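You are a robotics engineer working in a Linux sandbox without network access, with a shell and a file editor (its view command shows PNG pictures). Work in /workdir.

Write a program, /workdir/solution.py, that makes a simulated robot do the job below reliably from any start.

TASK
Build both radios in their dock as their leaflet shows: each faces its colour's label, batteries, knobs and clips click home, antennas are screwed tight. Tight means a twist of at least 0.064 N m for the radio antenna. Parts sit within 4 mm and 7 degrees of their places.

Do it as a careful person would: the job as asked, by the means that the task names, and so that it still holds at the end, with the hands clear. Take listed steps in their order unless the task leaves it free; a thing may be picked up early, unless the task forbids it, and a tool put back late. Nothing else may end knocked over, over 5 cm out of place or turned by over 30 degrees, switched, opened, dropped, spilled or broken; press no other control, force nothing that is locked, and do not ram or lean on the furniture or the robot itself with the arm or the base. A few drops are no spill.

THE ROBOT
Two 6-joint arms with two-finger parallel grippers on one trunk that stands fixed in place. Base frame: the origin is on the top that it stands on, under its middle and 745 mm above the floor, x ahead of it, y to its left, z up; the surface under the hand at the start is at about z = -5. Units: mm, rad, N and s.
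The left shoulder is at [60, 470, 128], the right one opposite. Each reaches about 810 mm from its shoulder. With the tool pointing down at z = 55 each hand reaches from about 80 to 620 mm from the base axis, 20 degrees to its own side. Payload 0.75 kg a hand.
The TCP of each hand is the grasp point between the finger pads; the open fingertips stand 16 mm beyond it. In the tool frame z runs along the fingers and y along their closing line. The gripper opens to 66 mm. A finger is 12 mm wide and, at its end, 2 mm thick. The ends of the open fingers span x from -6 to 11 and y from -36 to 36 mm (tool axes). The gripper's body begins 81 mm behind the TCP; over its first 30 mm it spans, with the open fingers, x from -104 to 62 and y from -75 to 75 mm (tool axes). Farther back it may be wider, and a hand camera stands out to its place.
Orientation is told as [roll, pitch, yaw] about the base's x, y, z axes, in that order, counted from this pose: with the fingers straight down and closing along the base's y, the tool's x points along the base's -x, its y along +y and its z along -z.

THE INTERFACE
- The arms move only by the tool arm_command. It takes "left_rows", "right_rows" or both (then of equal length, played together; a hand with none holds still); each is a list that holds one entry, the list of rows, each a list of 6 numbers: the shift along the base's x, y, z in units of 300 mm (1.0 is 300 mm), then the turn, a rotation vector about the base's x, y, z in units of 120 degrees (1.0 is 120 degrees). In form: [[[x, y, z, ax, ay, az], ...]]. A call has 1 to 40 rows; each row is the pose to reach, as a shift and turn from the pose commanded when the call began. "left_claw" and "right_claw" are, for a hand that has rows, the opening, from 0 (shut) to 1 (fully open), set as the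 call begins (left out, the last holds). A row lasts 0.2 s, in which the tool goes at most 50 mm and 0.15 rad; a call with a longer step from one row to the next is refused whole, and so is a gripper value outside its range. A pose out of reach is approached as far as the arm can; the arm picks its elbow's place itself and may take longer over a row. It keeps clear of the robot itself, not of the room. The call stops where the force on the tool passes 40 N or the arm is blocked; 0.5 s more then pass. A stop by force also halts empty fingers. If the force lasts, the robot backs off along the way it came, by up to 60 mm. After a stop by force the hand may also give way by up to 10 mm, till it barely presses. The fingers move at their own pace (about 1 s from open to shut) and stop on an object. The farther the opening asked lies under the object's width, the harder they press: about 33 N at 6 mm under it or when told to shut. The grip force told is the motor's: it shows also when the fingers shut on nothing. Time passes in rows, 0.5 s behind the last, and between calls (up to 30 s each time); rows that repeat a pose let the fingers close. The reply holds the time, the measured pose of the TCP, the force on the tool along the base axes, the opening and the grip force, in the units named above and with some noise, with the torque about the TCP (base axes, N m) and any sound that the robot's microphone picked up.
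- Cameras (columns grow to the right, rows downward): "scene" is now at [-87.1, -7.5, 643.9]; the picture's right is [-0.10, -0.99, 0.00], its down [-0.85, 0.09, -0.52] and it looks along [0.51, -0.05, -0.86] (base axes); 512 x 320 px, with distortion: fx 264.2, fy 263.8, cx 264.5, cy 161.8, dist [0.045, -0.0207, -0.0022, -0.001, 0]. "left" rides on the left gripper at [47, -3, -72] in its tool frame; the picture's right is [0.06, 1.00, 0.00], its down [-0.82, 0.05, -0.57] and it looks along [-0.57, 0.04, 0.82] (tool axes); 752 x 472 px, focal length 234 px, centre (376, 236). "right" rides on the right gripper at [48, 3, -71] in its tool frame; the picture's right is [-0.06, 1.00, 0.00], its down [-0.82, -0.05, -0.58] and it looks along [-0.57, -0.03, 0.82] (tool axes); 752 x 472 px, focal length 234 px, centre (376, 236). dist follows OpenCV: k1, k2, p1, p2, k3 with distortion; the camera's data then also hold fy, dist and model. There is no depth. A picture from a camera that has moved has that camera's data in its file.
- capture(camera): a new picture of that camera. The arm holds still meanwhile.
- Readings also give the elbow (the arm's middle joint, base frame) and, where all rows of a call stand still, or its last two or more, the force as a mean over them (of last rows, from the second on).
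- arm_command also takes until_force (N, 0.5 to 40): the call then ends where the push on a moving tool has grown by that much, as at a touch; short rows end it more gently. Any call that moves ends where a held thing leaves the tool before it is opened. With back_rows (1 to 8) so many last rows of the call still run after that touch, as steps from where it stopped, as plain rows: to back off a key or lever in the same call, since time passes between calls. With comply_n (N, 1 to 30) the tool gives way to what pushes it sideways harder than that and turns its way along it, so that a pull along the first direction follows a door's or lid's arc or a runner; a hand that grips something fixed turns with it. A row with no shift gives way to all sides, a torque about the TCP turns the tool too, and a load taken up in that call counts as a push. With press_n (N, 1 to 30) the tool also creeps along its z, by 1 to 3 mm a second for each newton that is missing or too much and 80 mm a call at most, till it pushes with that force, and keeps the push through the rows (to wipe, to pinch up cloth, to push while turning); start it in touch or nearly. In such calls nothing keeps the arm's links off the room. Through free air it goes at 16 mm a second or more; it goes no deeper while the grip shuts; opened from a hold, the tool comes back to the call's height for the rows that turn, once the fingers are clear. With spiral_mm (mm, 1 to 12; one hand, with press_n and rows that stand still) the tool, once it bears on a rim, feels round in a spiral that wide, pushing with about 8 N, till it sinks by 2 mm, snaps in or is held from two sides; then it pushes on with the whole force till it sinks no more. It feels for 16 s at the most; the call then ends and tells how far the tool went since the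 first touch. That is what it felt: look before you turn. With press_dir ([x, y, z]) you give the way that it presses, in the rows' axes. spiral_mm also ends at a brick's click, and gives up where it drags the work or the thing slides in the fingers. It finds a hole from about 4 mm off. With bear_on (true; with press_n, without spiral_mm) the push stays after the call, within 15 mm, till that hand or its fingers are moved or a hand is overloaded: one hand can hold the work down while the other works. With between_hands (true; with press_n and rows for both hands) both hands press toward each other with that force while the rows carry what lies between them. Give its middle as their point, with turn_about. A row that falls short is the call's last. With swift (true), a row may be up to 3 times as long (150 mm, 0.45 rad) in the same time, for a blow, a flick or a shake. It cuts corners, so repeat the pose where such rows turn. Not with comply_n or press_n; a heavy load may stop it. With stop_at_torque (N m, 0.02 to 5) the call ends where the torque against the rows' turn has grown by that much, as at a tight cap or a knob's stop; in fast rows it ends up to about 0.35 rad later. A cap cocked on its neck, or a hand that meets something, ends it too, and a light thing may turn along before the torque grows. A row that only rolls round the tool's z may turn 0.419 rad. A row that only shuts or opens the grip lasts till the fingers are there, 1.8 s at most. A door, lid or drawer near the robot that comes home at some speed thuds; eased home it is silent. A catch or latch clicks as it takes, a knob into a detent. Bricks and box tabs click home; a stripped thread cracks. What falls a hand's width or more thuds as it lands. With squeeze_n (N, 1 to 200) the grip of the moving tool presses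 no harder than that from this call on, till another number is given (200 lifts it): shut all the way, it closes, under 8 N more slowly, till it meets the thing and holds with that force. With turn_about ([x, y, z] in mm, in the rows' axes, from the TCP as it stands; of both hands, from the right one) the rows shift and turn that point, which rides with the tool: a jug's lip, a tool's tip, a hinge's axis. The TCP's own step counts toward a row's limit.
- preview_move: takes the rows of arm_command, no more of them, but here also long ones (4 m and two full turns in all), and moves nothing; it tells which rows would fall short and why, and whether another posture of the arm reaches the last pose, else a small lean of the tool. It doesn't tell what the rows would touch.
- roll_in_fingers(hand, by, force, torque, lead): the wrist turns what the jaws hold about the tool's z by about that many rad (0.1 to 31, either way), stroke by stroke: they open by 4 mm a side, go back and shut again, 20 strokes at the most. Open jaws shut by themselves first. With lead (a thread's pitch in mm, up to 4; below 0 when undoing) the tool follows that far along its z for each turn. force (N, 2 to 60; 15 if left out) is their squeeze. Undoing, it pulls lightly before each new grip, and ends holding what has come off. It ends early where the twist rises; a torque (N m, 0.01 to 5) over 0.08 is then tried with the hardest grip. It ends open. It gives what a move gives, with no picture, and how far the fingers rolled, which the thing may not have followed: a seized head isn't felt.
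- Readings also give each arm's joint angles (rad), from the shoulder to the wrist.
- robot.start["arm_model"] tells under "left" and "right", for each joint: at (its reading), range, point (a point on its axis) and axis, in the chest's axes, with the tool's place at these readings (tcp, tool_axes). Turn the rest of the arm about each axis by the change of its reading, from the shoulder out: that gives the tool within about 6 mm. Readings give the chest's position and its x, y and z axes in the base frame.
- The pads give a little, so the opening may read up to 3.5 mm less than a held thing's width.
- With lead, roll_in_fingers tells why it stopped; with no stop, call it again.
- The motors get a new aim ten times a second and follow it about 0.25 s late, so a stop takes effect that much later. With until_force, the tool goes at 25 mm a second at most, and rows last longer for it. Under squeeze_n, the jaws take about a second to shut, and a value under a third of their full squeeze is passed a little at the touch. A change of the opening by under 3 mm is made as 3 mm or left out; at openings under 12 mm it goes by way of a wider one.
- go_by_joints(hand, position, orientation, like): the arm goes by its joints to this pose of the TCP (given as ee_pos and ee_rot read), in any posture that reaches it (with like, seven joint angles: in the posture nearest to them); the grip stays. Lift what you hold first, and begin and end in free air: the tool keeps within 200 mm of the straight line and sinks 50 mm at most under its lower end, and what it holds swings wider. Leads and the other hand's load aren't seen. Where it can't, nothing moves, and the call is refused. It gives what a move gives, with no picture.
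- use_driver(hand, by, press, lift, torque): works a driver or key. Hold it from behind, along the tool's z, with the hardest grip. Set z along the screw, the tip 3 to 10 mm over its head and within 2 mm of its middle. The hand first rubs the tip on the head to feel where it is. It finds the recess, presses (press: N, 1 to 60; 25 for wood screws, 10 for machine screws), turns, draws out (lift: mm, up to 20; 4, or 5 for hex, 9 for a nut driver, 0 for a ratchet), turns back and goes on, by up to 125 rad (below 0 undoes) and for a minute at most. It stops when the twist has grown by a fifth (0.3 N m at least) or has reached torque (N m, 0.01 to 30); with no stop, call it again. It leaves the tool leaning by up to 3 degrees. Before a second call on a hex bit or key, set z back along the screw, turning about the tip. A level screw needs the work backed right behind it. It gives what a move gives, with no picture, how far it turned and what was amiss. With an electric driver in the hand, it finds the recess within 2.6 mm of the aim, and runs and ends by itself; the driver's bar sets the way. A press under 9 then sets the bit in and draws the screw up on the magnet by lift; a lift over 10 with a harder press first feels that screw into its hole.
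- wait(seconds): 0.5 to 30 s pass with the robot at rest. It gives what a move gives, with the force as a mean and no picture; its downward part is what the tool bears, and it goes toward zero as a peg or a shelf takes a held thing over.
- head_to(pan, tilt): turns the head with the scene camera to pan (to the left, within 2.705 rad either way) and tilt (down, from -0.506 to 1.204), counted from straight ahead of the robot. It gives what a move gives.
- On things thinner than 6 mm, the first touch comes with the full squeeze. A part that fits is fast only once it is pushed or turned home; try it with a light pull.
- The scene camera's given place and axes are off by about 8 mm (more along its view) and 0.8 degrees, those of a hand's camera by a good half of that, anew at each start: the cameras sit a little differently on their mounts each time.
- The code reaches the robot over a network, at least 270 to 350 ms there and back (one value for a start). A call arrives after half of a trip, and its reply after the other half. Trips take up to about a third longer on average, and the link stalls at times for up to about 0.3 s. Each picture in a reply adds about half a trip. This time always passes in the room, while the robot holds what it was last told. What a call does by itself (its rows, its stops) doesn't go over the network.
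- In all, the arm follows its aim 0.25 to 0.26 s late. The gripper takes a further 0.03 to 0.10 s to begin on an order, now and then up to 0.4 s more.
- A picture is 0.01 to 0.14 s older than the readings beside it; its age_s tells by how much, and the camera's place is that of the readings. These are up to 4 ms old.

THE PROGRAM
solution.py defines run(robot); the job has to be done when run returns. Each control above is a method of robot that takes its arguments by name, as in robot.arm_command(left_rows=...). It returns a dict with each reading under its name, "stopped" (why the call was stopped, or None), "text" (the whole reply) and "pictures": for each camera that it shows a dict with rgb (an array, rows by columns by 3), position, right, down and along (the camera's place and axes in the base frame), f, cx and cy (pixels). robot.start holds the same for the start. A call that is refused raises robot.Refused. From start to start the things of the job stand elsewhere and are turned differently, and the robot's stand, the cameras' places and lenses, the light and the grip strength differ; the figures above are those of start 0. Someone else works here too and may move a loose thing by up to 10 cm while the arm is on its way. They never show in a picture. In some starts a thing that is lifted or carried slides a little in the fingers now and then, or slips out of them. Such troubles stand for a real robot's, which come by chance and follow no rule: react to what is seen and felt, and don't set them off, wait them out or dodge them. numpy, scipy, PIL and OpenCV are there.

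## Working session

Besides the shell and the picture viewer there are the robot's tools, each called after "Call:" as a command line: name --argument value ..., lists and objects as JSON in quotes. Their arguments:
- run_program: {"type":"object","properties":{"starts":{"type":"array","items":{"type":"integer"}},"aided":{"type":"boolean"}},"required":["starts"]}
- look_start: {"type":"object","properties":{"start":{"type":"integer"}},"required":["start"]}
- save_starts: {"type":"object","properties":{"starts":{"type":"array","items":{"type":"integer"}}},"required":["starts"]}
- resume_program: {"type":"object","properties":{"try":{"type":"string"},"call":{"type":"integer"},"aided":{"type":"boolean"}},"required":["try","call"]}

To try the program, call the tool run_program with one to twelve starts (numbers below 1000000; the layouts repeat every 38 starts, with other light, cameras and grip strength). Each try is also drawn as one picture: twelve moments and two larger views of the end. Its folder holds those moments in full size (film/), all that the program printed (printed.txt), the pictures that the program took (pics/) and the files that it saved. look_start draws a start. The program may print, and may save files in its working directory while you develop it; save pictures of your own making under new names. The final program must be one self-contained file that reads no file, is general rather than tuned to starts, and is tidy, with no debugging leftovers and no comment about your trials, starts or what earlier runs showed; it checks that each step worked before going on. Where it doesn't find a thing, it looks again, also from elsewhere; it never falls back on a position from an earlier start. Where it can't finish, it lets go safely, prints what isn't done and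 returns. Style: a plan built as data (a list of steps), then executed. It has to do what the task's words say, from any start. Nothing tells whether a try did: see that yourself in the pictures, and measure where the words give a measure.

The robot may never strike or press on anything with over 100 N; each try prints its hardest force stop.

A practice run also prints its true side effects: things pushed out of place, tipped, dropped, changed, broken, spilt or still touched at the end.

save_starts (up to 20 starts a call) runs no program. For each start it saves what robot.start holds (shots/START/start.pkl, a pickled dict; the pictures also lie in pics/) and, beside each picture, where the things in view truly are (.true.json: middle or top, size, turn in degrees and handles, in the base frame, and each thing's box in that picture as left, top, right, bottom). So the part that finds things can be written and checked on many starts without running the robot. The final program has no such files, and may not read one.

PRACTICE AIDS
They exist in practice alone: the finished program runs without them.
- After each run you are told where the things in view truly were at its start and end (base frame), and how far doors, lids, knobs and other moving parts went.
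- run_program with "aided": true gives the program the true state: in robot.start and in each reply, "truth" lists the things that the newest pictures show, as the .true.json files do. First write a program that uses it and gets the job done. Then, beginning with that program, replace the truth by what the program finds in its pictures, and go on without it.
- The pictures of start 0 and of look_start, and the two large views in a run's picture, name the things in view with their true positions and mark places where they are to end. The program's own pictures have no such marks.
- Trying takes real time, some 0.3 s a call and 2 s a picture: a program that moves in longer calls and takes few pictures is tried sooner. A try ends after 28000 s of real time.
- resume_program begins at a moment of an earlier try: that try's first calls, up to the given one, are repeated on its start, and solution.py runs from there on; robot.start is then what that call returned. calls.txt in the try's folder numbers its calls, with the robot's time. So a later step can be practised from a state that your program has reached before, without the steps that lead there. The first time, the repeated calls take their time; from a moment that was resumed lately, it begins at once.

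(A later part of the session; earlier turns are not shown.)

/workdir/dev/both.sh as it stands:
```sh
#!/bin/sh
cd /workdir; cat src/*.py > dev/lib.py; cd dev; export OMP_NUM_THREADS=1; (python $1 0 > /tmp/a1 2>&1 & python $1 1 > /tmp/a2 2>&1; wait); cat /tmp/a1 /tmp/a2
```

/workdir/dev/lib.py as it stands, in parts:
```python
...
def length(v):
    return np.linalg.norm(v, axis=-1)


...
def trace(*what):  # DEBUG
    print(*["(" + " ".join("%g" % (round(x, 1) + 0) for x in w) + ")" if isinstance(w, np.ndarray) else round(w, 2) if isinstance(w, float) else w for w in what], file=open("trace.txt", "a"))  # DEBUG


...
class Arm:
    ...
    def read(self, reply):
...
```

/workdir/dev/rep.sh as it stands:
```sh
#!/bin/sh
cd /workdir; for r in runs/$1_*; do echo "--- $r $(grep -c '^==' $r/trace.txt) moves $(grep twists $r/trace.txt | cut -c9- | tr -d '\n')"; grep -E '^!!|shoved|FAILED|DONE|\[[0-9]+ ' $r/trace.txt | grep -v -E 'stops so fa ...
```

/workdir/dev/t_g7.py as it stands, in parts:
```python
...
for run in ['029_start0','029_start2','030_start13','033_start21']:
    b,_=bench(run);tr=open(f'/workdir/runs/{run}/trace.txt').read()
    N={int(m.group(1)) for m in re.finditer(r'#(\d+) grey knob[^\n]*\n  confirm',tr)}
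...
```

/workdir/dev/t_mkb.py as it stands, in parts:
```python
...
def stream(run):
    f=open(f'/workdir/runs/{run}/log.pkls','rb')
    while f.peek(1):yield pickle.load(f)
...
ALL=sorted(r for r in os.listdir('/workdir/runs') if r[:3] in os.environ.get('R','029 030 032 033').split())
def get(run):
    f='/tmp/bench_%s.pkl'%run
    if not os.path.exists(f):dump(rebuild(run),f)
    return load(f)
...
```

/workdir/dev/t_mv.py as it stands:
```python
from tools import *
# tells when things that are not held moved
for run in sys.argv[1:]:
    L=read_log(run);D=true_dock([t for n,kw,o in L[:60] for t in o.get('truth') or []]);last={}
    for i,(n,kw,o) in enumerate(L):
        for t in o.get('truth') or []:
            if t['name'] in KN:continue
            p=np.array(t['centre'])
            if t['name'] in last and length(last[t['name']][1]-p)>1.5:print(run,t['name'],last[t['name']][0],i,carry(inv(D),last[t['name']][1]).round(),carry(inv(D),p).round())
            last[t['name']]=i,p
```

Call:
run_program --starts '[14,19,23,24,25,27,28,30,31,32,33,35]' --aided true

```text
start 14: the program ran to its end; ended at 1696 s after 733 calls; force stops 0; side effects: none; picture: runs/035_start14/film.png
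truly, at the start (base frame, mm): yellow radio body middle [237.0, 472.0, 12.0], turned -163.0 degrees; blue radio body middle [91.0, -333.0, 20.0], turned -62.0 degrees; battery pack middle [185.0, 266.0, 9.0], turned -42.0 degrees; grey channel knob middle [194.0, 148.0, 9.0], turned -178.0 degrees; red volume knob middle [314.0, 170.0, 11.0], turned 127.0 degrees; belt clip middle [332.0, 310.0, 6.0], turned 129.0 degrees; radio antenna middle [377.0, 362.0, 45.0], turned -94.0 degrees; battery pack middle [179.0, -246.0, 10.0], turned -105.0 degrees; grey channel knob middle [164.0, 32.0, 4.0], turned 136.0 degrees; red volume knob middle [376.0, -41.0, 11.0], turned 110.0 degrees; belt clip middle [375.0, 10.0, 6.0], turned 24.0 degrees; radio antenna middle [332.0, -326.0, 45.0], turned -94.0 degrees; radio leaflet middle [564.0, -278.0, 125.0], turned -88.0 degrees; sauce pump leaflet middle [612.0, 227.0, 125.0], turned -94.0 degrees
truly, at the end (base frame, mm): yellow radio body middle [287.0, 72.0, 81.0], turned -96.0 degrees; blue radio body middle [281.0, -27.0, 81.0], turned -96.0 degrees; battery pack middle [298.0, 71.0, 87.0], turned -95.0 degrees; grey channel knob middle [278.0, 72.0, 144.0], turned -2.0 degrees; red volume knob middle [276.0, 54.0, 141.0], turned -26.0 degrees; belt clip middle [300.0, 71.0, 106.0], turned -95.0 degrees; radio antenna middle [280.0, 92.0, 175.0], turned -35.0 degrees; battery pack middle [291.0, -28.0, 87.0], turned -96.0 degrees; grey channel knob middle [272.0, -28.0, 144.0], turned 136.0 degrees; red volume knob middle [270.0, -46.0, 141.0], turned 29.0 degrees; belt clip middle [294.0, -29.0, 106.0], turned -97.0 degrees; radio antenna middle [274.0, -8.0, 175.0], turned 83.0 degrees; radio leaflet middle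 [564.0, -278.0, 125.0], turned -88.0 degrees

start 19: the program ran to its end; ended at 1296 s after 571 calls; force stops 0; side effects: none; picture: runs/035_start19/film.png
truly, at the start (base frame, mm): yellow radio body middle [377.0, 256.0, 61.0], turned -164.0 degrees; blue radio body middle [443.0, -116.0, 61.0], turned -124.0 degrees; battery pack middle [172.0, 25.0, 10.0], turned 110.0 degrees; grey channel knob middle [296.0, 111.0, 9.0], turned -70.0 degrees; red volume knob middle [214.0, -85.0, 11.0], turned 61.0 degrees; belt clip middle [418.0, 8.0, 6.0], turned -147.0 degrees; radio antenna middle [304.0, 325.0, 45.0], turned -80.0 degrees; battery pack middle [454.0, -190.0, 10.0], turned 179.0 degrees; grey channel knob middle [383.0, -57.0, 9.0], turned 63.0 degrees; belt clip middle [251.0, -325.0, 6.0], turned -175.0 degrees; radio antenna middle [424.0, -355.0, 45.0], turned -80.0 degrees; twin radio dock middle [295.0, -27.0, 23.0], turned -80.0 degrees; white parts board middle [305.0, -26.0, 28.0], turned -80.0 degrees; sauce pump leaflet middle [565.0, 249.0, 125.0], turned -80.0 degrees; radio leaflet middle [618.0, -237.0, 125.0], turned -81.0 degrees
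truly, at the end (base frame, mm): yellow radio body middle [286.0, 22.0, 81.0], turned -82.0 degrees; blue radio body middle [304.0, -77.0, 81.0], turned -82.0 degrees; battery pack middle [296.0, 23.0, 87.0], turned -82.0 degrees; grey channel knob middle [277.0, 20.0, 144.0], turned -18.0 degrees; red volume knob middle [280.0, 2.0, 141.0], turned 148.0 degrees; belt clip middle [299.0, 24.0, 106.0], turned -82.0 degrees; radio antenna middle [275.0, 40.0, 175.0], turned 159.0 degrees; battery pack middle [314.0, -75.0, 88.0], turned -82.0 degrees; grey channel knob middle [295.0, -79.0, 144.0], turned -114.0 degrees; red volume knob middle [297.0, -97.0, 141.0], turned 139.0 degrees; belt clip middle [317.0, -75.0, 106.0], turned -83.0 degrees; radio antenna middle [292.0, -59.0, 175.0], turned -66.0 degrees; sauce pump leaflet middle [565.0, 249.0, 125.0], turned -80.0 degrees

start 23: the program did not end by itself; ended at 125 s after 45 calls; force stops 0; side effects: none; picture: runs/035_start23/film.png
truly, at the start (base frame, mm): yellow radio body middle [414.0, -89.0, 68.0], turned -74.0 degrees; blue radio body middle [175.0, -241.0, 68.0], turned 109.0 degrees; battery pack middle [315.0, 281.0, 17.0], turned -87.0 degrees; grey channel knob middle [230.0, 206.0, 17.0], turned -177.0 degrees; red volume knob middle [316.0, 180.0, 18.0], turned -110.0 degrees; belt clip middle [286.0, 375.0, 12.0], turned 45.0 degrees; radio antenna middle [380.0, 345.0, 52.0], turned -93.0 degrees; battery pack middle [412.0, 41.0, 17.0], turned 94.0 degrees; grey channel knob middle [337.0, -199.0, 17.0], turned 90.0 degrees; red volume knob middle [272.0, -174.0, 18.0], turned 92.0 degrees; belt clip middle [389.0, -29.0, 13.0], turned 154.0 degrees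; radio antenna middle [342.0, -344.0, 52.0], turned -93.0 degrees; twin radio dock middle [291.0, 4.0, 30.0], turned -93.0 degrees; white parts board middle [301.0, 4.0, 35.0], turned -93.0 degrees; radio leaflet middle [569.0, -256.0, 132.0], turned -98.0 degrees; sauce pump leaflet middle [617.0, 212.0, 132.0], turned -93.0 degrees
truly, at the end (base frame, mm): yellow radio body middle [414.0, -89.0, 68.0], turned -74.0 degrees; blue radio body middle [175.0, -241.0, 68.0], turned 109.0 degrees; battery pack middle [315.0, 281.0, 17.0], turned -87.0 degrees; grey channel knob middle [230.0, 206.0, 17.0], turned -177.0 degrees; red volume knob middle [316.0, 180.0, 18.0], turned -110.0 degrees; belt clip middle [286.0, 375.0, 12.0], turned 45.0 degrees; radio antenna middle [380.0, 345.0, 52.0], turned -93.0 degrees; battery pack middle [412.0, 41.0, 17.0], turned 94.0 degrees; grey channel knob middle [337.0, -199.0, 17.0], turned 90.0 degrees; red volume knob middle [272.0, -174.0, 18.0], turned 92.0 degrees; belt clip middle [389.0, -29.0, 13.0], turned 154.0 degrees; twin radio dock middle [291.0, 4.0, 30.0], turned -93.0 degrees; white parts board middle [301.0, 4.0, 35.0], turned -93.0 degrees; radio leaflet middle [569.0, -256.0, 132.0], turned -98.0 degrees

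start 24: the program did not end by itself; ended at 1034 s after 398 calls; force stops 0; side effects: none; picture: runs/035_start24/film.png
truly, at the start (base frame, mm): yellow radio body middle [340.0, 130.0, 64.0], turned -82.0 degrees; blue radio body middle [338.0, -280.0, 64.0], turned 73.0 degrees; battery pack middle [213.0, 23.0, 13.0], turned -38.0 degrees; grey channel knob middle [443.0, -57.0, 12.0], turned -9.0 degrees; red volume knob middle [427.0, 298.0, 13.0], turned 51.0 degrees; belt clip middle [279.0, 196.0, 8.0], turned -179.0 degrees; radio antenna middle [408.0, 268.0, 47.0], turned -94.0 degrees; battery pack middle [427.0, -296.0, 13.0], turned 63.0 degrees; grey channel knob middle [177.0, -362.0, 2.0], turned -180.0 degrees; red volume knob middle [267.0, -444.0, 13.0], turned 51.0 degrees; belt clip middle [202.0, -177.0, 2.0], turned -114.0 degrees; radio antenna middle [365.0, -421.0, 47.0], turned -94.0 degrees; twin radio dock middle [317.0, -72.0, 26.0], turned -94.0 degrees; white parts board middle [327.0, -73.0, 31.0], turned -94.0 degrees; sauce pump leaflet middle [644.0, 133.0, 128.0], turned -94.0 degrees; radio leaflet middle [601.0, -324.0, 128.0], turned -94.0 degrees
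truly, at the end (base frame, mm): yellow radio body middle [319.0, -23.0, 84.0], turned -94.0 degrees; blue radio body middle [313.0, -122.0, 84.0], turned -94.0 degrees; battery pack middle [329.0, -24.0, 90.0], turned -94.0 degrees; grey channel knob middle [310.0, -23.0, 146.0], turned -110.0 degrees; red volume knob middle [309.0, -42.0, 144.0], turned -146.0 degrees; belt clip middle [269.0, -395.0, 46.0], turned -93.0 degrees; radio antenna middle [408.0, 268.0, 47.0], turned -94.0 degrees; battery pack middle [323.0, -123.0, 90.0], turned -94.0 degrees; grey channel knob middle [304.0, -123.0, 146.0], turned -44.0 degrees; red volume knob middle [302.0, -141.0, 144.0], turned 65.0 degrees; belt clip middle [202.0, -177.0, 2.0], turned -114.0 degrees; radio antenna middle [365.0, -421.0, 47.0], turned -94.0 degrees; radio leaflet middle [601.0, -324.0, 128.0], turned -94.0 degrees; twin radio dock middle [317.0, -72.0, 26.0], turned -94.0 degrees; white parts board middle [327.0, -73.0, 31.0], turned -94.0 degrees

start 25: the program did not end by itself; ended at 198 s after 70 calls; force stops 0; side effects: none; picture: runs/035_start25/film.png
truly, at the start (base frame, mm): yellow radio body middle [189.0, 207.0, 62.0], turned 41.0 degrees; blue radio body middle [162.0, -337.0, 58.0], turned 130.0 degrees; battery pack middle [356.0, 183.0, 9.0], turned 109.0 degrees; grey channel knob middle [121.0, -115.0, 0.0], turned -157.0 degrees; red volume knob middle [79.0, 237.0, 0.0], turned 92.0 degrees; belt clip middle [319.0, 246.0, 6.0], turned -6.0 degrees; radio antenna middle [259.0, 349.0, 45.0], turned -81.0 degrees; battery pack middle [358.0, 49.0, 11.0], turned -45.0 degrees; grey channel knob middle [130.0, 107.0, 10.0], turned 177.0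 degrees; red volume knob middle [288.0, -367.0, 11.0], turned 50.0 degrees; belt clip middle [344.0, -41.0, 6.0], turned 174.0 degrees; radio antenna middle [368.0, -332.0, 45.0], turned -81.0 degrees; twin radio dock middle [244.0, -3.0, 24.0], turned -81.0 degrees; white parts board middle [254.0, -1.0, 29.0], turned -81.0 degrees; sauce pump leaflet middle [518.0, 269.0, 125.0], turned -81.0 degrees; radio leaflet middle [569.0, -221.0, 125.0], turned -74.0 degrees
truly, at the end (base frame, mm): yellow radio body middle [236.0, 47.0, 82.0], turned -81.0 degrees; blue radio body middle [162.0, -337.0, 58.0], turned 130.0 degrees; battery pack middle [356.0, 183.0, 9.0], turned 109.0 degrees; grey channel knob middle [121.0, -115.0, 0.0], turned -157.0 degrees; red volume knob middle [79.0, 237.0, 0.0], turned 92.0 degrees; belt clip middle [319.0, 246.0, 6.0], turned -6.0 degrees; radio antenna middle [259.0, 349.0, 45.0], turned -81.0 degrees; battery pack middle [358.0, 49.0, 11.0], turned -45.0 degrees; grey channel knob middle [130.0, 106.0, 10.0], turned 177.0 degrees; red volume knob middle [288.0, -367.0, 11.0], turned 50.0 degrees; belt clip middle [344.0, -41.0, 6.0], turned 174.0 degrees; radio antenna middle [368.0, -332.0, 45.0], turned -81.0 degrees; twin radio dock middle [244.0, -3.0, 24.0], turned -81.0 degrees; white parts board middle [254.0, -1.0, 29.0], turned -81.0 degrees; sauce pump leaflet middle [518.0, 269.0, 125.0], turned -81.0 degrees; radio leaflet middle [569.0, -221.0, 125.0], turned -74.0 degrees

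start 27: the program ran to its end; ended at 1460 s after 595 calls; force stops 0; side effects: none; picture: runs/035_start27/film.png
truly, at the start (base frame, mm): yellow radio body middle [377.0, 64.0, 65.0], turned 2.0 degrees; blue radio body middle [258.0, -313.0, 65.0], turned 18.0 degrees; battery pack middle [244.0, 343.0, 14.0], turned 139.0 degrees; grey channel knob middle [341.0, 156.0, 13.0], turned -35.0 degrees; red volume knob middle [388.0, -49.0, 14.0], turned 1.0 degrees; belt clip middle [260.0, 186.0, 9.0], turned 53.0 degrees; radio antenna middle [299.0, 324.0, 48.0], turned -82.0 degrees; battery pack middle [457.0, -373.0, 14.0], turned 9.0 degrees; grey channel knob middle [415.0, -118.0, 13.0], turned -45.0 degrees; red volume knob middle [380.0, -88.0, 14.0], turned 55.0 degrees; belt clip middle [191.0, -176.0, 5.0], turned 118.0 degrees; radio antenna middle [400.0, -359.0, 48.0], turned -82.0 degrees; twin radio dock middle [280.0, -28.0, 27.0], turned -82.0 degrees; white parts board middle [290.0, -26.0, 32.0], turned -82.0 degrees; sauce pump leaflet middle [558.0, 240.0, 128.0], turned -82.0 degrees; radio leaflet middle [615.0, -263.0, 128.0], turned -78.0 degrees
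truly, at the end (base frame, mm): yellow radio body middle [273.0, 22.0, 85.0], turned -84.0 degrees; blue radio body middle [288.0, -77.0, 85.0], turned -84.0 degrees; battery pack middle [283.0, 23.0, 91.0], turned -84.0 degrees; grey channel knob middle [264.0, 20.0, 147.0], turned -12.0 degrees; red volume knob middle [266.0, 1.0, 144.0], turned -61.0 degrees; belt clip middle [286.0, 23.0, 109.0], turned -83.0 degrees; radio antenna middle [262.0, 40.0, 178.0], turned 25.0 degrees; battery pack middle [299.0, -76.0, 91.0], turned -84.0 degrees; grey channel knob middle [279.0, -79.0, 147.0], turned -42.0 degrees; red volume knob middle [281.0, -98.0, 144.0], turned -8.0 degrees; belt clip middle [301.0, -76.0, 109.0], turned -84.0 degrees; radio antenna middle [277.0, -59.0, 178.0], turned 51.0 degrees; sauce pump leaflet middle [558.0, 240.0, 128.0], turned -82.0 degrees

start 28: the program ran to its end; ended at 1515 s after 623 calls; force stops 0; side effects: none; picture: runs/035_start28/film.png
truly, at the start (base frame, mm): yellow radio body middle [229.0, 166.0, 61.0], turned -100.0 degrees; blue radio body middle [372.0, -55.0, 61.0], turned 163.0 degrees; battery pack middle [329.0, 77.0, 10.0], turned -165.0 degrees; grey channel knob middle [356.0, 144.0, -1.0], turned 17.0 degrees; red volume knob middle [338.0, 24.0, 10.0], turned -156.0 degrees; belt clip middle [185.0, 281.0, 5.0], turned -112.0 degrees; radio antenna middle [233.0, 351.0, 44.0], turned -77.0 degrees; battery pack middle [154.0, -112.0, 10.0], turned -42.0 degrees; grey channel knob middle [207.0, -312.0, 9.0], turned -72.0 degrees; red volume knob middle [351.0, -332.0, 10.0], turned 130.0 degrees; belt clip middle [245.0, -283.0, 5.0], turned 119.0 degrees; radio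 antenna middle [384.0, -323.0, 44.0], turned -77.0 degrees; twin radio dock middle [240.0, -1.0, 23.0], turned -77.0 degrees; white parts board middle [250.0, 1.0, 28.0], turned -77.0 degrees; sauce pump leaflet middle [497.0, 287.0, 124.0], turned -77.0 degrees; radio leaflet middle [582.0, -174.0, 124.0], turned -80.0 degrees
truly, at the end (base frame, mm): yellow radio body middle [229.0, 48.0, 81.0], turned -79.0 degrees; blue radio body middle [251.0, -50.0, 81.0], turned -79.0 degrees; battery pack middle [239.0, 50.0, 87.0], turned -79.0 degrees; grey channel knob middle [220.0, 45.0, 143.0], turned 124.0 degrees; red volume knob middle [224.0, 27.0, 140.0], turned 96.0 degrees; belt clip middle [242.0, 50.0, 105.0], turned -79.0 degrees; radio antenna middle [216.0, 65.0, 174.0], turned -155.0 degrees; battery pack middle [261.0, -48.0, 87.0], turned -79.0 degrees; grey channel knob middle [242.0, -53.0, 143.0], turned 132.0 degrees; red volume knob middle [245.0, -71.0, 140.0], turned 36.0 degrees; belt clip middle [264.0, -48.0, 105.0], turned -80.0 degrees; radio antenna middle [238.0, -33.0, 174.0], turned -18.0 degrees; sauce pump leaflet middle [497.0, 287.0, 124.0], turned -77.0 degrees

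start 30: the program ran to its end; ended at 3842 s after 1095 calls; force stops 0; side effects: none; picture: runs/035_start30/film.png
truly, at the start (base frame, mm): yellow radio body middle [488.0, -9.0, 16.0], turned 36.0 degrees; blue radio body middle [195.0, -108.0, 62.0], turned -2.0 degrees; battery pack middle [418.0, 254.0, 10.0], turned -127.0 degrees; grey channel knob middle [410.0, -6.0, 11.0], turned 67.0 degrees; red volume knob middle [399.0, 172.0, 12.0], turned 151.0 degrees; belt clip middle [412.0, 356.0, 3.0], turned -47.0 degrees; radio antenna middle [347.0, 337.0, 46.0], turned -86.0 degrees; battery pack middle [231.0, -380.0, 11.0], turned -65.0 degrees; grey channel knob middle [354.0, -321.0, 11.0], turned -16.0 degrees; red volume knob middle [204.0, 49.0, 12.0], turned -55.0 degrees; belt clip middle [247.0, -178.0, 7.0], turned 82.0 degrees; radio antenna middle [390.0, -352.0, 46.0], turned -86.0 degrees; twin radio dock middle [299.0, -12.0, 24.0], turned -86.0 degrees; white parts board middle [309.0, -11.0, 29.0], turned -86.0 degrees; radio leaflet middle [573.0, -235.0, 126.0], turned -82.0 degrees; sauce pump leaflet middle [598.0, 232.0, 126.0], turned -86.0 degrees
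truly, at the end (base frame, mm): yellow radio body middle [488.0, -9.0, 16.0], turned 36.0 degrees; blue radio body middle [195.0, -108.0, 62.0], turned -2.0 degrees; battery pack middle [418.0, 254.0, 10.0], turned -127.0 degrees; grey channel knob middle [410.0, -6.0, 11.0], turned 67.0 degrees; red volume knob middle [399.0, 172.0, 12.0], turned 151.0 degrees; belt clip middle [412.0, 356.0, 3.0], turned -47.0 degrees; radio antenna middle [347.0, 337.0, 46.0], turned -86.0 degrees; battery pack middle [231.0, -380.0, 11.0], turned -65.0 degrees; grey channel knob middle [354.0, -321.0, 11.0], turned -16.0 degrees; red volume knob middle [204.0, 49.0, 12.0], turned -55.0 degrees; belt clip middle [247.0, -178.0, 7.0], turned 82.0 degrees; radio antenna middle [390.0, -352.0, 46.0], turned -86.0 degrees; radio leaflet middle [573.0, -235.0, 126.0], turned -82.0 degrees
FAILED 0 no yellow body was found

start 31: the program ran to its end; ended at 1373 s after 580 calls; force stops 0; side effects: none; picture: runs/035_start31/film.png
truly, at the start (base frame, mm): yellow radio body middle [195.0, 107.0, 67.0], turned -28.0 degrees; blue radio body middle [422.0, -144.0, 67.0], turned -65.0 degrees; battery pack middle [257.0, 334.0, 13.0], turned -87.0 degrees; grey channel knob middle [395.0, -50.0, 16.0], turned 88.0 degrees; red volume knob middle [376.0, 181.0, 17.0], turned 164.0 degrees; belt clip middle [285.0, 200.0, 12.0], turned 16.0 degrees; radio antenna middle [336.0, 294.0, 51.0], turned -85.0 degrees; battery pack middle [420.0, -285.0, 16.0], turned -156.0 degrees; grey channel knob middle [332.0, -245.0, 16.0], turned 140.0 degrees; red volume knob middle [212.0, -230.0, 17.0], turned 23.0 degrees; belt clip middle [285.0, -285.0, 12.0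], turned -92.0 degrees; radio antenna middle [394.0, -394.0, 51.0], turned -85.0 degrees; twin radio dock middle [296.0, -56.0, 29.0], turned -85.0 degrees; white parts board middle [305.0, -55.0, 34.0], turned -85.0 degrees; sauce pump leaflet middle [589.0, 195.0, 131.0], turned -85.0 degrees; radio leaflet middle [587.0, -278.0, 131.0], turned -84.0 degrees
truly, at the end (base frame, mm): yellow radio body middle [290.0, -5.0, 87.0], turned -85.0 degrees; blue radio body middle [299.0, -106.0, 87.0], turned -87.0 degrees; battery pack middle [300.0, -4.0, 93.0], turned -85.0 degrees; grey channel knob middle [281.0, -7.0, 150.0], turned 174.0 degrees; red volume knob middle [283.0, -25.0, 147.0], turned 75.0 degrees; belt clip middle [303.0, -4.0, 112.0], turned -85.0 degrees; radio antenna middle [280.0, 13.0, 181.0], turned 65.0 degrees; battery pack middle [310.0, -105.0, 94.0], turned -88.0 degrees; grey channel knob middle [291.0, -107.0, 150.0], turned 148.0 degrees; red volume knob middle [291.0, -126.0, 147.0], turned 110.0 degrees; belt clip middle [313.0, -105.0, 112.0], turned -88.0 degrees; radio antenna middle [290.0, -87.0, 181.0], turned -89.0 degrees; radio leaflet middle [587.0, -278.0, 131.0], turned -84.0 degrees

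start 32: the program ran to its end; ended at 1491 s after 602 calls; force stops 0; side effects: none; picture: runs/035_start32/film.png
truly, at the start (base frame, mm): yellow radio body middle [377.0, -6.0, 68.0], turned -171.0 degrees; blue radio body middle [303.0, -240.0, 68.0], turned -62.0 degrees; battery pack middle [328.0, 170.0, 17.0], turned -1.0 degrees; grey channel knob middle [373.0, -67.0, 16.0], turned -93.0 degrees; red volume knob middle [81.0, 298.0, 18.0], turned 96.0 degrees; belt clip middle [364.0, 81.0, 9.0], turned -60.0 degrees; radio antenna middle [245.0, 331.0, 52.0], turned -76.0 degrees; battery pack middle [414.0, -384.0, 15.0], turned -102.0 degrees; grey channel knob middle [369.0, -326.0, 16.0], turned -23.0 degrees; red volume knob middle [232.0, -212.0, 18.0], turned 96.0 degrees; belt clip middle [426.0, -159.0, 13.0], turned 173.0 degrees; radio antenna middle [409.0, -339.0, 52.0], turned -76.0 degrees; sauce pump leaflet middle [510.0, 273.0, 132.0], turned -76.0 degrees; twin radio dock middle [259.0, -20.0, 30.0], turned -76.0 degrees; white parts board middle [268.0, -18.0, 35.0], turned -76.0 degrees; radio leaflet middle [609.0, -240.0, 132.0], turned -81.0 degrees
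truly, at the end (base frame, mm): yellow radio body middle [247.0, 27.0, 88.0], turned -77.0 degrees; blue radio body middle [270.0, -70.0, 88.0], turned -77.0 degrees; battery pack middle [258.0, 30.0, 94.0], turned -77.0 degrees; grey channel knob middle [238.0, 24.0, 151.0], turned -16.0 degrees; red volume knob middle [242.0, 6.0, 148.0], turned 95.0 degrees; belt clip middle [259.0, 30.0, 113.0], turned -77.0 degrees; radio antenna middle [234.0, 44.0, 182.0], turned -45.0 degrees; battery pack middle [282.0, -67.0, 94.0], turned -77.0 degrees; grey channel knob middle [262.0, -72.0, 151.0], turned -102.0 degrees; red volume knob middle [266.0, -91.0, 148.0], turned 111.0 degrees; belt clip middle [283.0, -67.0, 113.0], turned -77.0 degrees; radio antenna middle [257.0, -53.0, 182.0], turned 91.0 degrees; sauce pump leaflet middle [510.0, 273.0, 132.0], turned -76.0 degrees

start 33: the program ran to its end; ended at 1445 s after 566 calls; force stops 0; side effects: none; picture: runs/035_start33/film.png
truly, at the start (base frame, mm): yellow radio body middle [327.0, 96.0, 60.0], turned -45.0 degrees; blue radio body middle [113.0, 17.0, 60.0], turned -20.0 degrees; battery pack middle [91.0, 297.0, 9.0], turned -19.0 degrees; grey channel knob middle [220.0, 183.0, 8.0], turned 33.0 degrees; red volume knob middle [288.0, 377.0, 9.0], turned 169.0 degrees; belt clip middle [299.0, 241.0, 3.0], turned 122.0 degrees; radio antenna middle [238.0, 344.0, 43.0], turned -81.0 degrees; battery pack middle [259.0, -174.0, 9.0], turned -173.0 degrees; grey channel knob middle [310.0, -339.0, 8.0], turned -4.0 degrees; red volume knob middle [209.0, -351.0, 9.0], turned -157.0 degrees; belt clip middle [199.0, -294.0, 4.0], turned 102.0 degrees; radio antenna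 middle [342.0, -338.0, 43.0], turned -81.0 degrees; sauce pump leaflet middle [497.0, 263.0, 123.0], turned -81.0 degrees; twin radio dock middle [221.0, -7.0, 22.0], turned -81.0 degrees; white parts board middle [231.0, -6.0, 27.0], turned -81.0 degrees; radio leaflet middle [555.0, -203.0, 123.0], turned -84.0 degrees
truly, at the end (base frame, mm): yellow radio body middle [213.0, 42.0, 80.0], turned -83.0 degrees; blue radio body middle [228.0, -57.0, 80.0], turned -83.0 degrees; battery pack middle [224.0, 43.0, 86.0], turned -83.0 degrees; grey channel knob middle [204.0, 40.0, 142.0], turned 49.0 degrees; red volume knob middle [206.0, 21.0, 139.0], turned -148.0 degrees; belt clip middle [226.0, 43.0, 104.0], turned -82.0 degrees; radio antenna middle [202.0, 60.0, 173.0], turned -8.0 degrees; battery pack middle [240.0, -56.0, 86.0], turned -84.0 degrees; grey channel knob middle [219.0, -59.0, 142.0], turned 61.0 degrees; red volume knob middle [222.0, -77.0, 139.0], turned -68.0 degrees; belt clip middle [241.0, -55.0, 104.0], turned -84.0 degrees; radio antenna middle [217.0, -39.0, 173.0], turned 93.0 degrees; sauce pump leaflet middle [497.0, 263.0, 123.0], turned -81.0 degrees; radio leaflet middle [555.0, -203.0, 123.0], turned -84.0 degrees

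start 35: the program ran to its end; ended at 1788 s after 741 calls; force stops 0; side effects: none; picture: runs/035_start35/film.png
truly, at the start (base frame, mm): yellow radio body middle [173.0, 268.0, 65.0], turned 170.0 degrees; blue radio body middle [190.0, -67.0, 65.0], turned 40.0 degrees; battery pack middle [406.0, -5.0, 14.0], turned -3.0 degrees; grey channel knob middle [348.0, 98.0, 13.0], turned -150.0 degrees; red volume knob middle [298.0, 361.0, 3.0], turned 172.0 degrees; belt clip middle [298.0, 192.0, 9.0], turned 122.0 degrees; radio antenna middle [338.0, 304.0, 48.0], turned -85.0 degrees; battery pack middle [437.0, -321.0, 14.0], turned -2.0 degrees; grey channel knob middle [257.0, -181.0, 13.0], turned 103.0 degrees; red volume knob middle [325.0, -443.0, 3.0], turned 4.0 degrees; belt clip middle [423.0, -235.0, 3.0], turned 101.0 degrees; radio antenna middle [394.0, -384.0, 48.0], turned -85.0 degrees; twin radio dock middle [296.0, -46.0, 27.0], turned -85.0 degrees; white parts board middle [306.0, -45.0, 32.0], turned -85.0 degrees; sauce pump leaflet middle [590.0, 204.0, 128.0], turned -85.0 degrees; radio leaflet middle [588.0, -237.0, 128.0], turned -86.0 degrees
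truly, at the end (base frame, mm): yellow radio body middle [291.0, 4.0, 85.0], turned -85.0 degrees; blue radio body middle [300.0, -95.0, 85.0], turned -87.0 degrees; battery pack middle [301.0, 5.0, 91.0], turned -85.0 degrees; grey channel knob middle [282.0, 2.0, 147.0], turned 140.0 degrees; red volume knob middle [284.0, -16.0, 144.0], turned -7.0 degrees; belt clip middle [304.0, 5.0, 109.0], turned -84.0 degrees; radio antenna middle [281.0, 22.0, 178.0], turned 4.0 degrees; battery pack middle [310.0, -95.0, 91.0], turned -88.0 degrees; grey channel knob middle [291.0, -97.0, 147.0], turned 107.0 degrees; red volume knob middle [292.0, -115.0, 144.0], turned 92.0 degrees; belt clip middle [313.0, -95.0, 109.0], turned -88.0 degrees; radio antenna middle [290.0, -77.0, 178.0], turned 3.0 degrees; radio leaflet middle [588.0, -237.0, 128.0], turned -86.0 degrees
```

```bash
cd /workdir; dmesg 2>/dev/null | grep -i -E 'killed process' | tail -5 | cut -c1-200; N=6 sh dev/rep.sh 035; grep -h 'peak MB' runs/035_*/trace.txt | tr '\n' ' '; head -40 runs/035_start30/trace.txt | cut -c1-140
```

```text
--- runs/035_start14 27 moves  (7.6 0.1 1.2) (8.8 13.1 11.4) (10 10.5 5.5)
!! the yellow body is not where it was
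!! the yellow body is not where it was
!! there is no way to take the clip
DONE
--- runs/035_start19 20 moves  (16.8 12.9 10.9) (16.5 15.3 17)
DONE
--- runs/035_start23 0 moves 
--- runs/035_start24 17 moves 
!! the grey knob is not where it was
--- runs/035_start25 1 moves 
--- runs/035_start27 20 moves  (13.2 18.4 15.3) (12.8 15.7 13.8)
DONE
--- runs/035_start28 23 moves  (3.5 13.2 14) (12 12.7 12.1)
!! the battery is not where it was
!! the battery is not where it was
DONE
--- runs/035_start30 0 moves 
!! no yellow body was found
!! no yellow body was found
!! no yellow body was found
!! no yellow body was found
!! no yellow body was found
!! no yellow body was found
--- runs/035_start31 19 moves  (4.2 7.2 3.1) (2 1.8 4) (6.5 7.7 11) (0.9 3.1 3.3) (11 -1.4 9.6) (15.5 14.1 20.2)
  [481 arm_command] stopped in row 19 (left hand): the held thing left the tool; the commanded pose is now the
  [501 arm_command] stopped in row 8 (left hand): the held thing left the tool; the commanded pose is now the 
DONE
--- runs/035_start32 22 moves  (19.2 22.1 17.1) (13.8 13.3 14.8)
!! the battery is not where it was
DONE
--- runs/035_start33 22 moves  (16.3 14.2 6.3) (12.8 13.8 13.9)
!! the clip is not where it was
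DONE
--- runs/035_start35 24 moves  (4.3 2.6 8.8) (7 12.2 17.6) (13.7 17.9 19.4)
!! the red knob did not click home
  [672 arm_command] stopped in row 21 (left hand): the held thing left the tool; the commanded pose is now the
  [683 arm_command] stopped in row 6 (left hand): the held thing left the tool; the commanded pose is now the 
DONE
peak MB 442 cpu 156.96 peak MB 478 cpu 116.37 peak MB 490 cpu 119.08 peak MB 478 cpu 156.6 peak MB 463 cpu 238.01 peak MB 464 cpu 106.67 peak MB 485 cpu 152.9 peak MB 446 cpu 126.91 peak MB 519 cpu 145.63      rejected yellow body (8.5 191.4 11.1) 0.68/0.85 tilt 90 err 2.6
  found blue body (90 -109.4 59.1) 0.69/0.96 tilt 0 err 0.8
  found red knob (-66 -91 7.8) 0.77/0.99 tilt 2 hole -0.97 err 1.0
  found red knob (-177.5 111.3 9.2) 0.73/0.99 tilt 2 hole -0.48 err 0.8
  found clip (162.9 -62.1 3.5) 0.88/0.99 tilt 72 err 0.4
  found battery (363.5 -90.1 8.4) 0.83/0.99 tilt 90 err 1.0
  found antenna (345.3 70.5 42.5) 0.83/0.93 tilt 1 err 0.5
  found battery (-257.9 135.5 9.2) 0.77/0.96 tilt 81 err 2.7
  found antenna (-345.2 69.9 41.8) 0.77/0.83 tilt 1 err 0.7
  found clip (-361 135.8 1.1) 0.74/0.98 tilt 63 err 1.9
  found grey knob (312.4 35.7 7.9) 0.84/0.98 tilt 90 hole 0.01 err 0.6
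  found grey knob (1.3 112.4 7.5) 0.77/0.98 tilt 90 hole 0.00 err 0.9
cpu 63.73
saved state0.pkl at call 45
     rejected yellow body (7.8 189.9 12.4) 0.65/0.86 tilt 90 err 1.3
     rejected yellow body (8.8 189.6 13.5) 0.69/0.88 tilt 88 err 1.1
!! no yellow body was found
     rejected yellow body (8.7 189.7 13.5) 0.71/0.90 tilt 88 err 1.1
     rejected yellow body (8.6 189.4 13.6) 0.69/0.88 tilt 88 err 1.1
     rejected yellow body (8.7 189.8 13.5) 0.70/0.89 tilt 88 err 1.2
!! no yellow body was found
     rejected yellow body (8.6 189.6 13.4) 0.67/0.86 tilt 88 err 1.1
!! no yellow body was found
     rejected yellow body (8.6 189.9 13.5) 0.73/0.88 tilt 88 err 1.3
     rejected yellow body (9 189.5 13.6) 0.71/0.87 tilt 88 err 1.2
!! no yellow body was found
     rejected yellow body (8.8 189.7 13.4) 0.72/0.92 tilt 88 err 1.0
!! no yellow body was found
     rejected yellow body (8.5 189.8 13.4) 0.67/0.87 tilt 88 err 1.2
     rejected yellow body (8.7 189.5 13.6) 0.70/0.86 tilt 88 err 1.1
     rejected yellow body (8.6 190.1 13.1) 0.70/0.90 tilt 88 err 1.1
!! no yellow body was found
     rejected yellow body (8.7 189.8 13.1) 0.68/0.87 tilt 88 err 0.9
     rejected yellow body (8.8 189.6 13.1) 0.67/0.87 tilt 89 err 0.8
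     rejected yellow body (8.8 189.7 13.4) 0.72/0.91 tilt 88 err 1.1
!! no yellow body was found
!! no yellow body was found
FAILED 0 no yellow body was found
peak MB 463 cpu 238.01
```

View /workdir/pics/a.png

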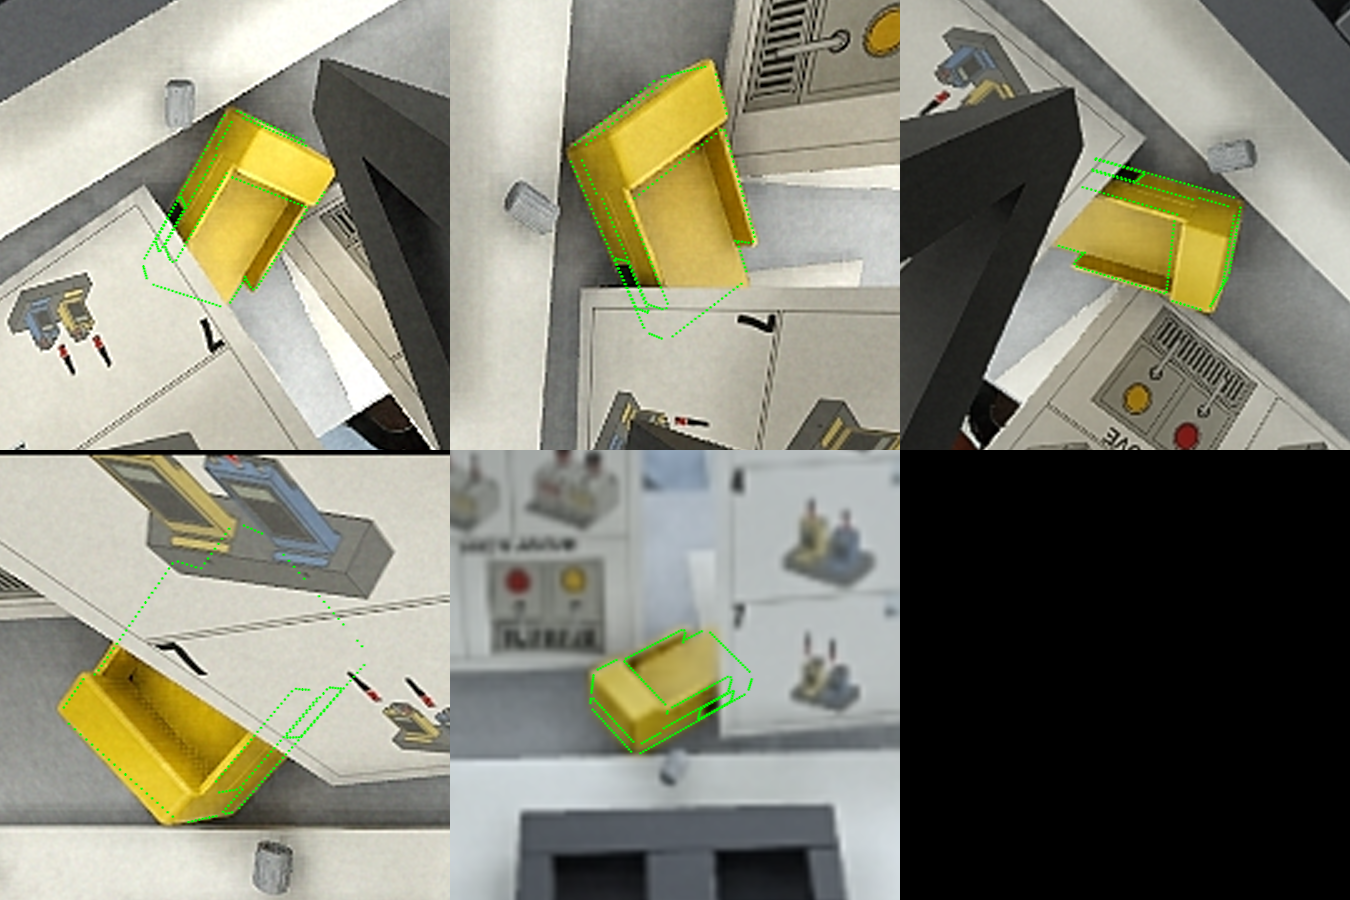

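```bash
cd /workdir; for s in 14 28 32 33; do echo "-- $s"; grep -B5 -A2 '^!! the' runs/035_start$s/trace.txt | grep -v -E '^! |^cpu|^saved' | cut -c1-140; done; grep -E 'stroke|twists|left the tool' runs/035_start31/trace.txt | cut -c1-90
```

```text
-- 14
  parked (-1.1 0.5 -1.7 0.1 0.2 -0.2) (0.7 -0.9 1.1)
== yellow body -1 left 2.71 (-18.6 -241.6 20.9) (-0.7 0.7 -0.1) lean [6, 6] (56, 66.0, 1.0) 
  #64 yellow body 0.47 true (-92.2 -150.2 15.8) err (-0.2 -2.5 5.1) tilt 90/96
  confirm 0.51 138.49 
!! the yellow body is not where it was
  found yellow body (-59.6 -198.8 8.9) 0.77/0.90 tilt 90 err 0.6
== yellow body -1 left 3.1 (-18.6 -241.6 20.9) (-0.7 0.7 -0.1) lean [0, 6] (56, 66.0, 1.0) 
--
  parked (0.6 -0.4 -0.2 0 -0.3 -0.4) (-0.5 1.3 6)
== yellow body -1 left 3.69 (-60.1 -164.8 -11.1) (0 0 1) lean [44, 52] (56, 66.0, 1.0) 
  #96 yellow body 0.53 true (-20.8 -243.1 16) err (-3 0.8 5) tilt 90/96
  confirm 0.56 105.76 
!! the yellow body is not where it was
  found yellow body (-60.6 -199.1 8.9) 0.78/0.93 tilt 90 err 1.1
== yellow body -1 left 4.32 (-60.1 -164.8 -11.1) (0 0 1) lean [52, 38] (56, 66.0, 1.5) 
--
  [461 arm_command] heard: snap
  pressed 20 1 (0.5 0.9 -2 -0.8 0.4 -0.8) (3.6 3.3 20.9)
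  #465 red knob 1.00 true (68.2 -9.2 130) err (0.1 0 -0.2) tilt 0/1
!! there is no way to take the clip
== clip -1 left 5.34 (-183.4 1.2 -7.4) (0.2 -0.9 0.3) lean [24, 23] (24, 36, 4.0) 
  #478 clip 0.96 true (-267.8 5 -7.3) err (-0.8 0.1 0.3) tilt 72/71
-- 28
  found battery (-57.2 103.8 8) 0.73/0.88 tilt 90 err 0.6
== battery -1 left 7.49 (-124.9 69.9 -0.6) (0 0 1) lean [52, 38] (48, 54, 3.0) 
  #109 battery 0.57 true (-18 105.2 8.6) err (-0.2 0 -0.7) tilt 90/90
  confirm 0.49 125.88 
!! the battery is not where it was
  found battery (-57.1 103.9 8.5) 0.81/0.97 tilt 90 err 0.2
== battery -1 left 6.86 (-124.9 69.9 -0.6) (0 0 1) lean [30, 60] (48, 54, 3.0) 
  #122 battery 0.39 true (-18 105.1 8.4) err (-0.3 0.1 -0.4) tilt 90/90
  confirm 0.54 188.35 
!! the battery is not where it was
  found battery (-57.1 104.3 8.2) 0.79/0.98 tilt 90 err 0.6
== battery -1 left 7.2 (-124.9 69.9 -0.6) (0 0 1) lean [52, 38] (48, 54, 3.0) 
-- 32
== battery 1 right 8.99 (275.1 -9.9 -0.6) (0 0 1) lean [27, 60] (48, 54, 3.0) 
  #142 battery 0.01 true (473.5 42.8 -5.9) err (-67.2 56.9 10) tilt 90/85
  confirm -0.01 144.11 
!! the battery is not where it was
  found battery (458.4 7.2 -0.5) 0.83/1.00 tilt 90 err 2.3
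== battery 1 right 3.34 (275.1 -9.9 -0.6) (0 0 1) lean [15, 75] (48, 60, 1.5) 
-- 33
== clip -1 left 5.07 (-208.4 121.2 -7.4) (0.2 -0.9 0.3) lean [20, 3] (30, 42, 2.0) 
  #352 clip 0.27 true (-220.7 86 -6.5) err (-1.5 -2.5 4.2) tilt 82/83
  confirm 0.27 88.14 
!! the clip is not where it was
  found clip (-232.5 117.6 -2.2) 0.80/0.96 tilt 82 err 0.3
== clip -1 left 5.37 (-325 -28 7) (0 0 1) lean [30, 52] (30, 42, 3.5) 
  stroke 5.09 twist 0.027 (4.5 -9 6.8) (1.4 1.9 0.8) 13.9
  stroke 10.18 twist 0.114 (2.9 -4.5 0.3) (0.2 1.1 -0.8) 13.4
  twists (4.2 7.2 3.1)
  stroke 15.28 twist 0.010 (2.9 -6.2 1.1) (0.4 2.4 3.2) 13.2
  [481 arm_command] stopped in row 19 (left hand): the held thing left the tool; the comma
  stroke 19.76 twist 0.012 (-1.3 4.2 -3) (-0.6 1.2 0) 0.0
  twists (2 1.8 4)
  stroke 21.76 twist -0.093 (0.8 -0.9 0) (0.3 -0.4 1.8) 13.2
  twists (6.5 7.7 11)
  [501 arm_command] stopped in row 8 (left hand): the held thing left the tool; the comman
  stroke 23.76 twist 0.012 (0.6 -2.2 1) (-0.3 0.6 -1.4) 0.0
  twists (0.9 3.1 3.3)
  stroke 25.76 twist -0.113 (3.4 -8.7 7.8) (1.5 -1 0.2) 12.8
  twists (11 -1.4 9.6)
  stroke 5.13 twist 0.041 (-0.6 -2.7 0.3) (0 0.8 1.8) 13.7
  stroke 10.22 twist 0.015 (1.5 3.6 0.2) (1.1 1.8 -1.1) 13.7
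  stroke 15.31 twist 0.008 (-0.9 -2.4 -0.7) (1.3 1.8 -0.2) 13.7
  stroke 18.9 twist -0.082 (0.8 2.2 2.2) (-0.8 1.1 -0.4) 13.9
  twists (15.5 14.1 20.2)
```

```bash
cd /workdir/dev; cat > t_ant.py <<'EOF'
from t_mkb import *
for run in ALL[int(sys.argv[1])::2]:
    if 'stroke' not in open(f'/workdir/runs/{run}/trace.txt').read():continue
    seq={};cur=None;last=None
    for n,kw,o in stream(run):
        if n=='capture':
            last=o
            for t in o.get('truth') or []:
                if 'antenna' in t['name'] and 168<t['centre'][2]<190 and abs(t['tilt'])<3:
                    k=[k for k in seq if length(np.subtract(k,t['centre'][:2]))<8] or [tuple(t['centre'][:2])]
                    seq.setdefault(k[0],[]).append((t['yaw'],t['centre'][2]))
    o=[]
    for k,v in seq.items():
        y=np.array([a for a,_ in v]);d=(-np.diff(y)+40)%360-40;d=d[np.abs(d)>1.5]
        if len(d)>2:o.append('%s=%d'%(' '.join('%d'%x for x in d),d.sum()))
    print(run,' | '.join(o),flush=True)
EOF
R="033 034 035" sh both.sh t_ant.py
```

```text
033_start17 291 291 289 223 2=1096 | 294 292 292 214=1092
033_start21 292 292 291 206=1081
033_start26 292 295 292 203=1082 | -17 211 211 209 211 210 31=1066
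033_start36 288 291 293 224=1096 | 290 290 292 210=1082
034_start11 292 294 294 203=1083 | 290 290 292 208=1080
034_start18 292 292 296 201=1081 | 293 294 293 201=1081
034_start29 292 292 290 206=1080 | 292 291 290 209=1082
035_start14 291 292 293 205 2=1083 | 293 294 293 200=1080
035_start28 290 290 291 211=1082 | -2 291 291 290 211=1081
035_start31 292 -39 291 176 2 -2=720 | 295 291 293 203=1082
035_start33 294 292 293 202=1081 | 291 290 291 209=1081
033_start16 290 290 290 210 2=1082 | 293 291 292 207=1083
033_start22 289 291 291 211=1082 | 293 294 292 202=1081
034_start10 292 292 292 204 2=1082 | 40 291 291 292 29 178=1121
034_start12 292 292 294 202 2=1082 | -3 294 293 293 203=1080
034_start21 293 293 293 202 2=1083 | 295 296 293 198=1082
034_start9 290 291 291 208 2=1082 | 295 292 290 206=1083
035_start19 293 294 292 203=1082 | 294 292 292 204=1082
035_start27 293 293 292 218=1096 | 292 294 291 205=1082
035_start32 292 291 292 221=1096 | 294 293 291 203=1081
035_start35 291 293 293 215=1092 | 292 293 292 206=1083
```

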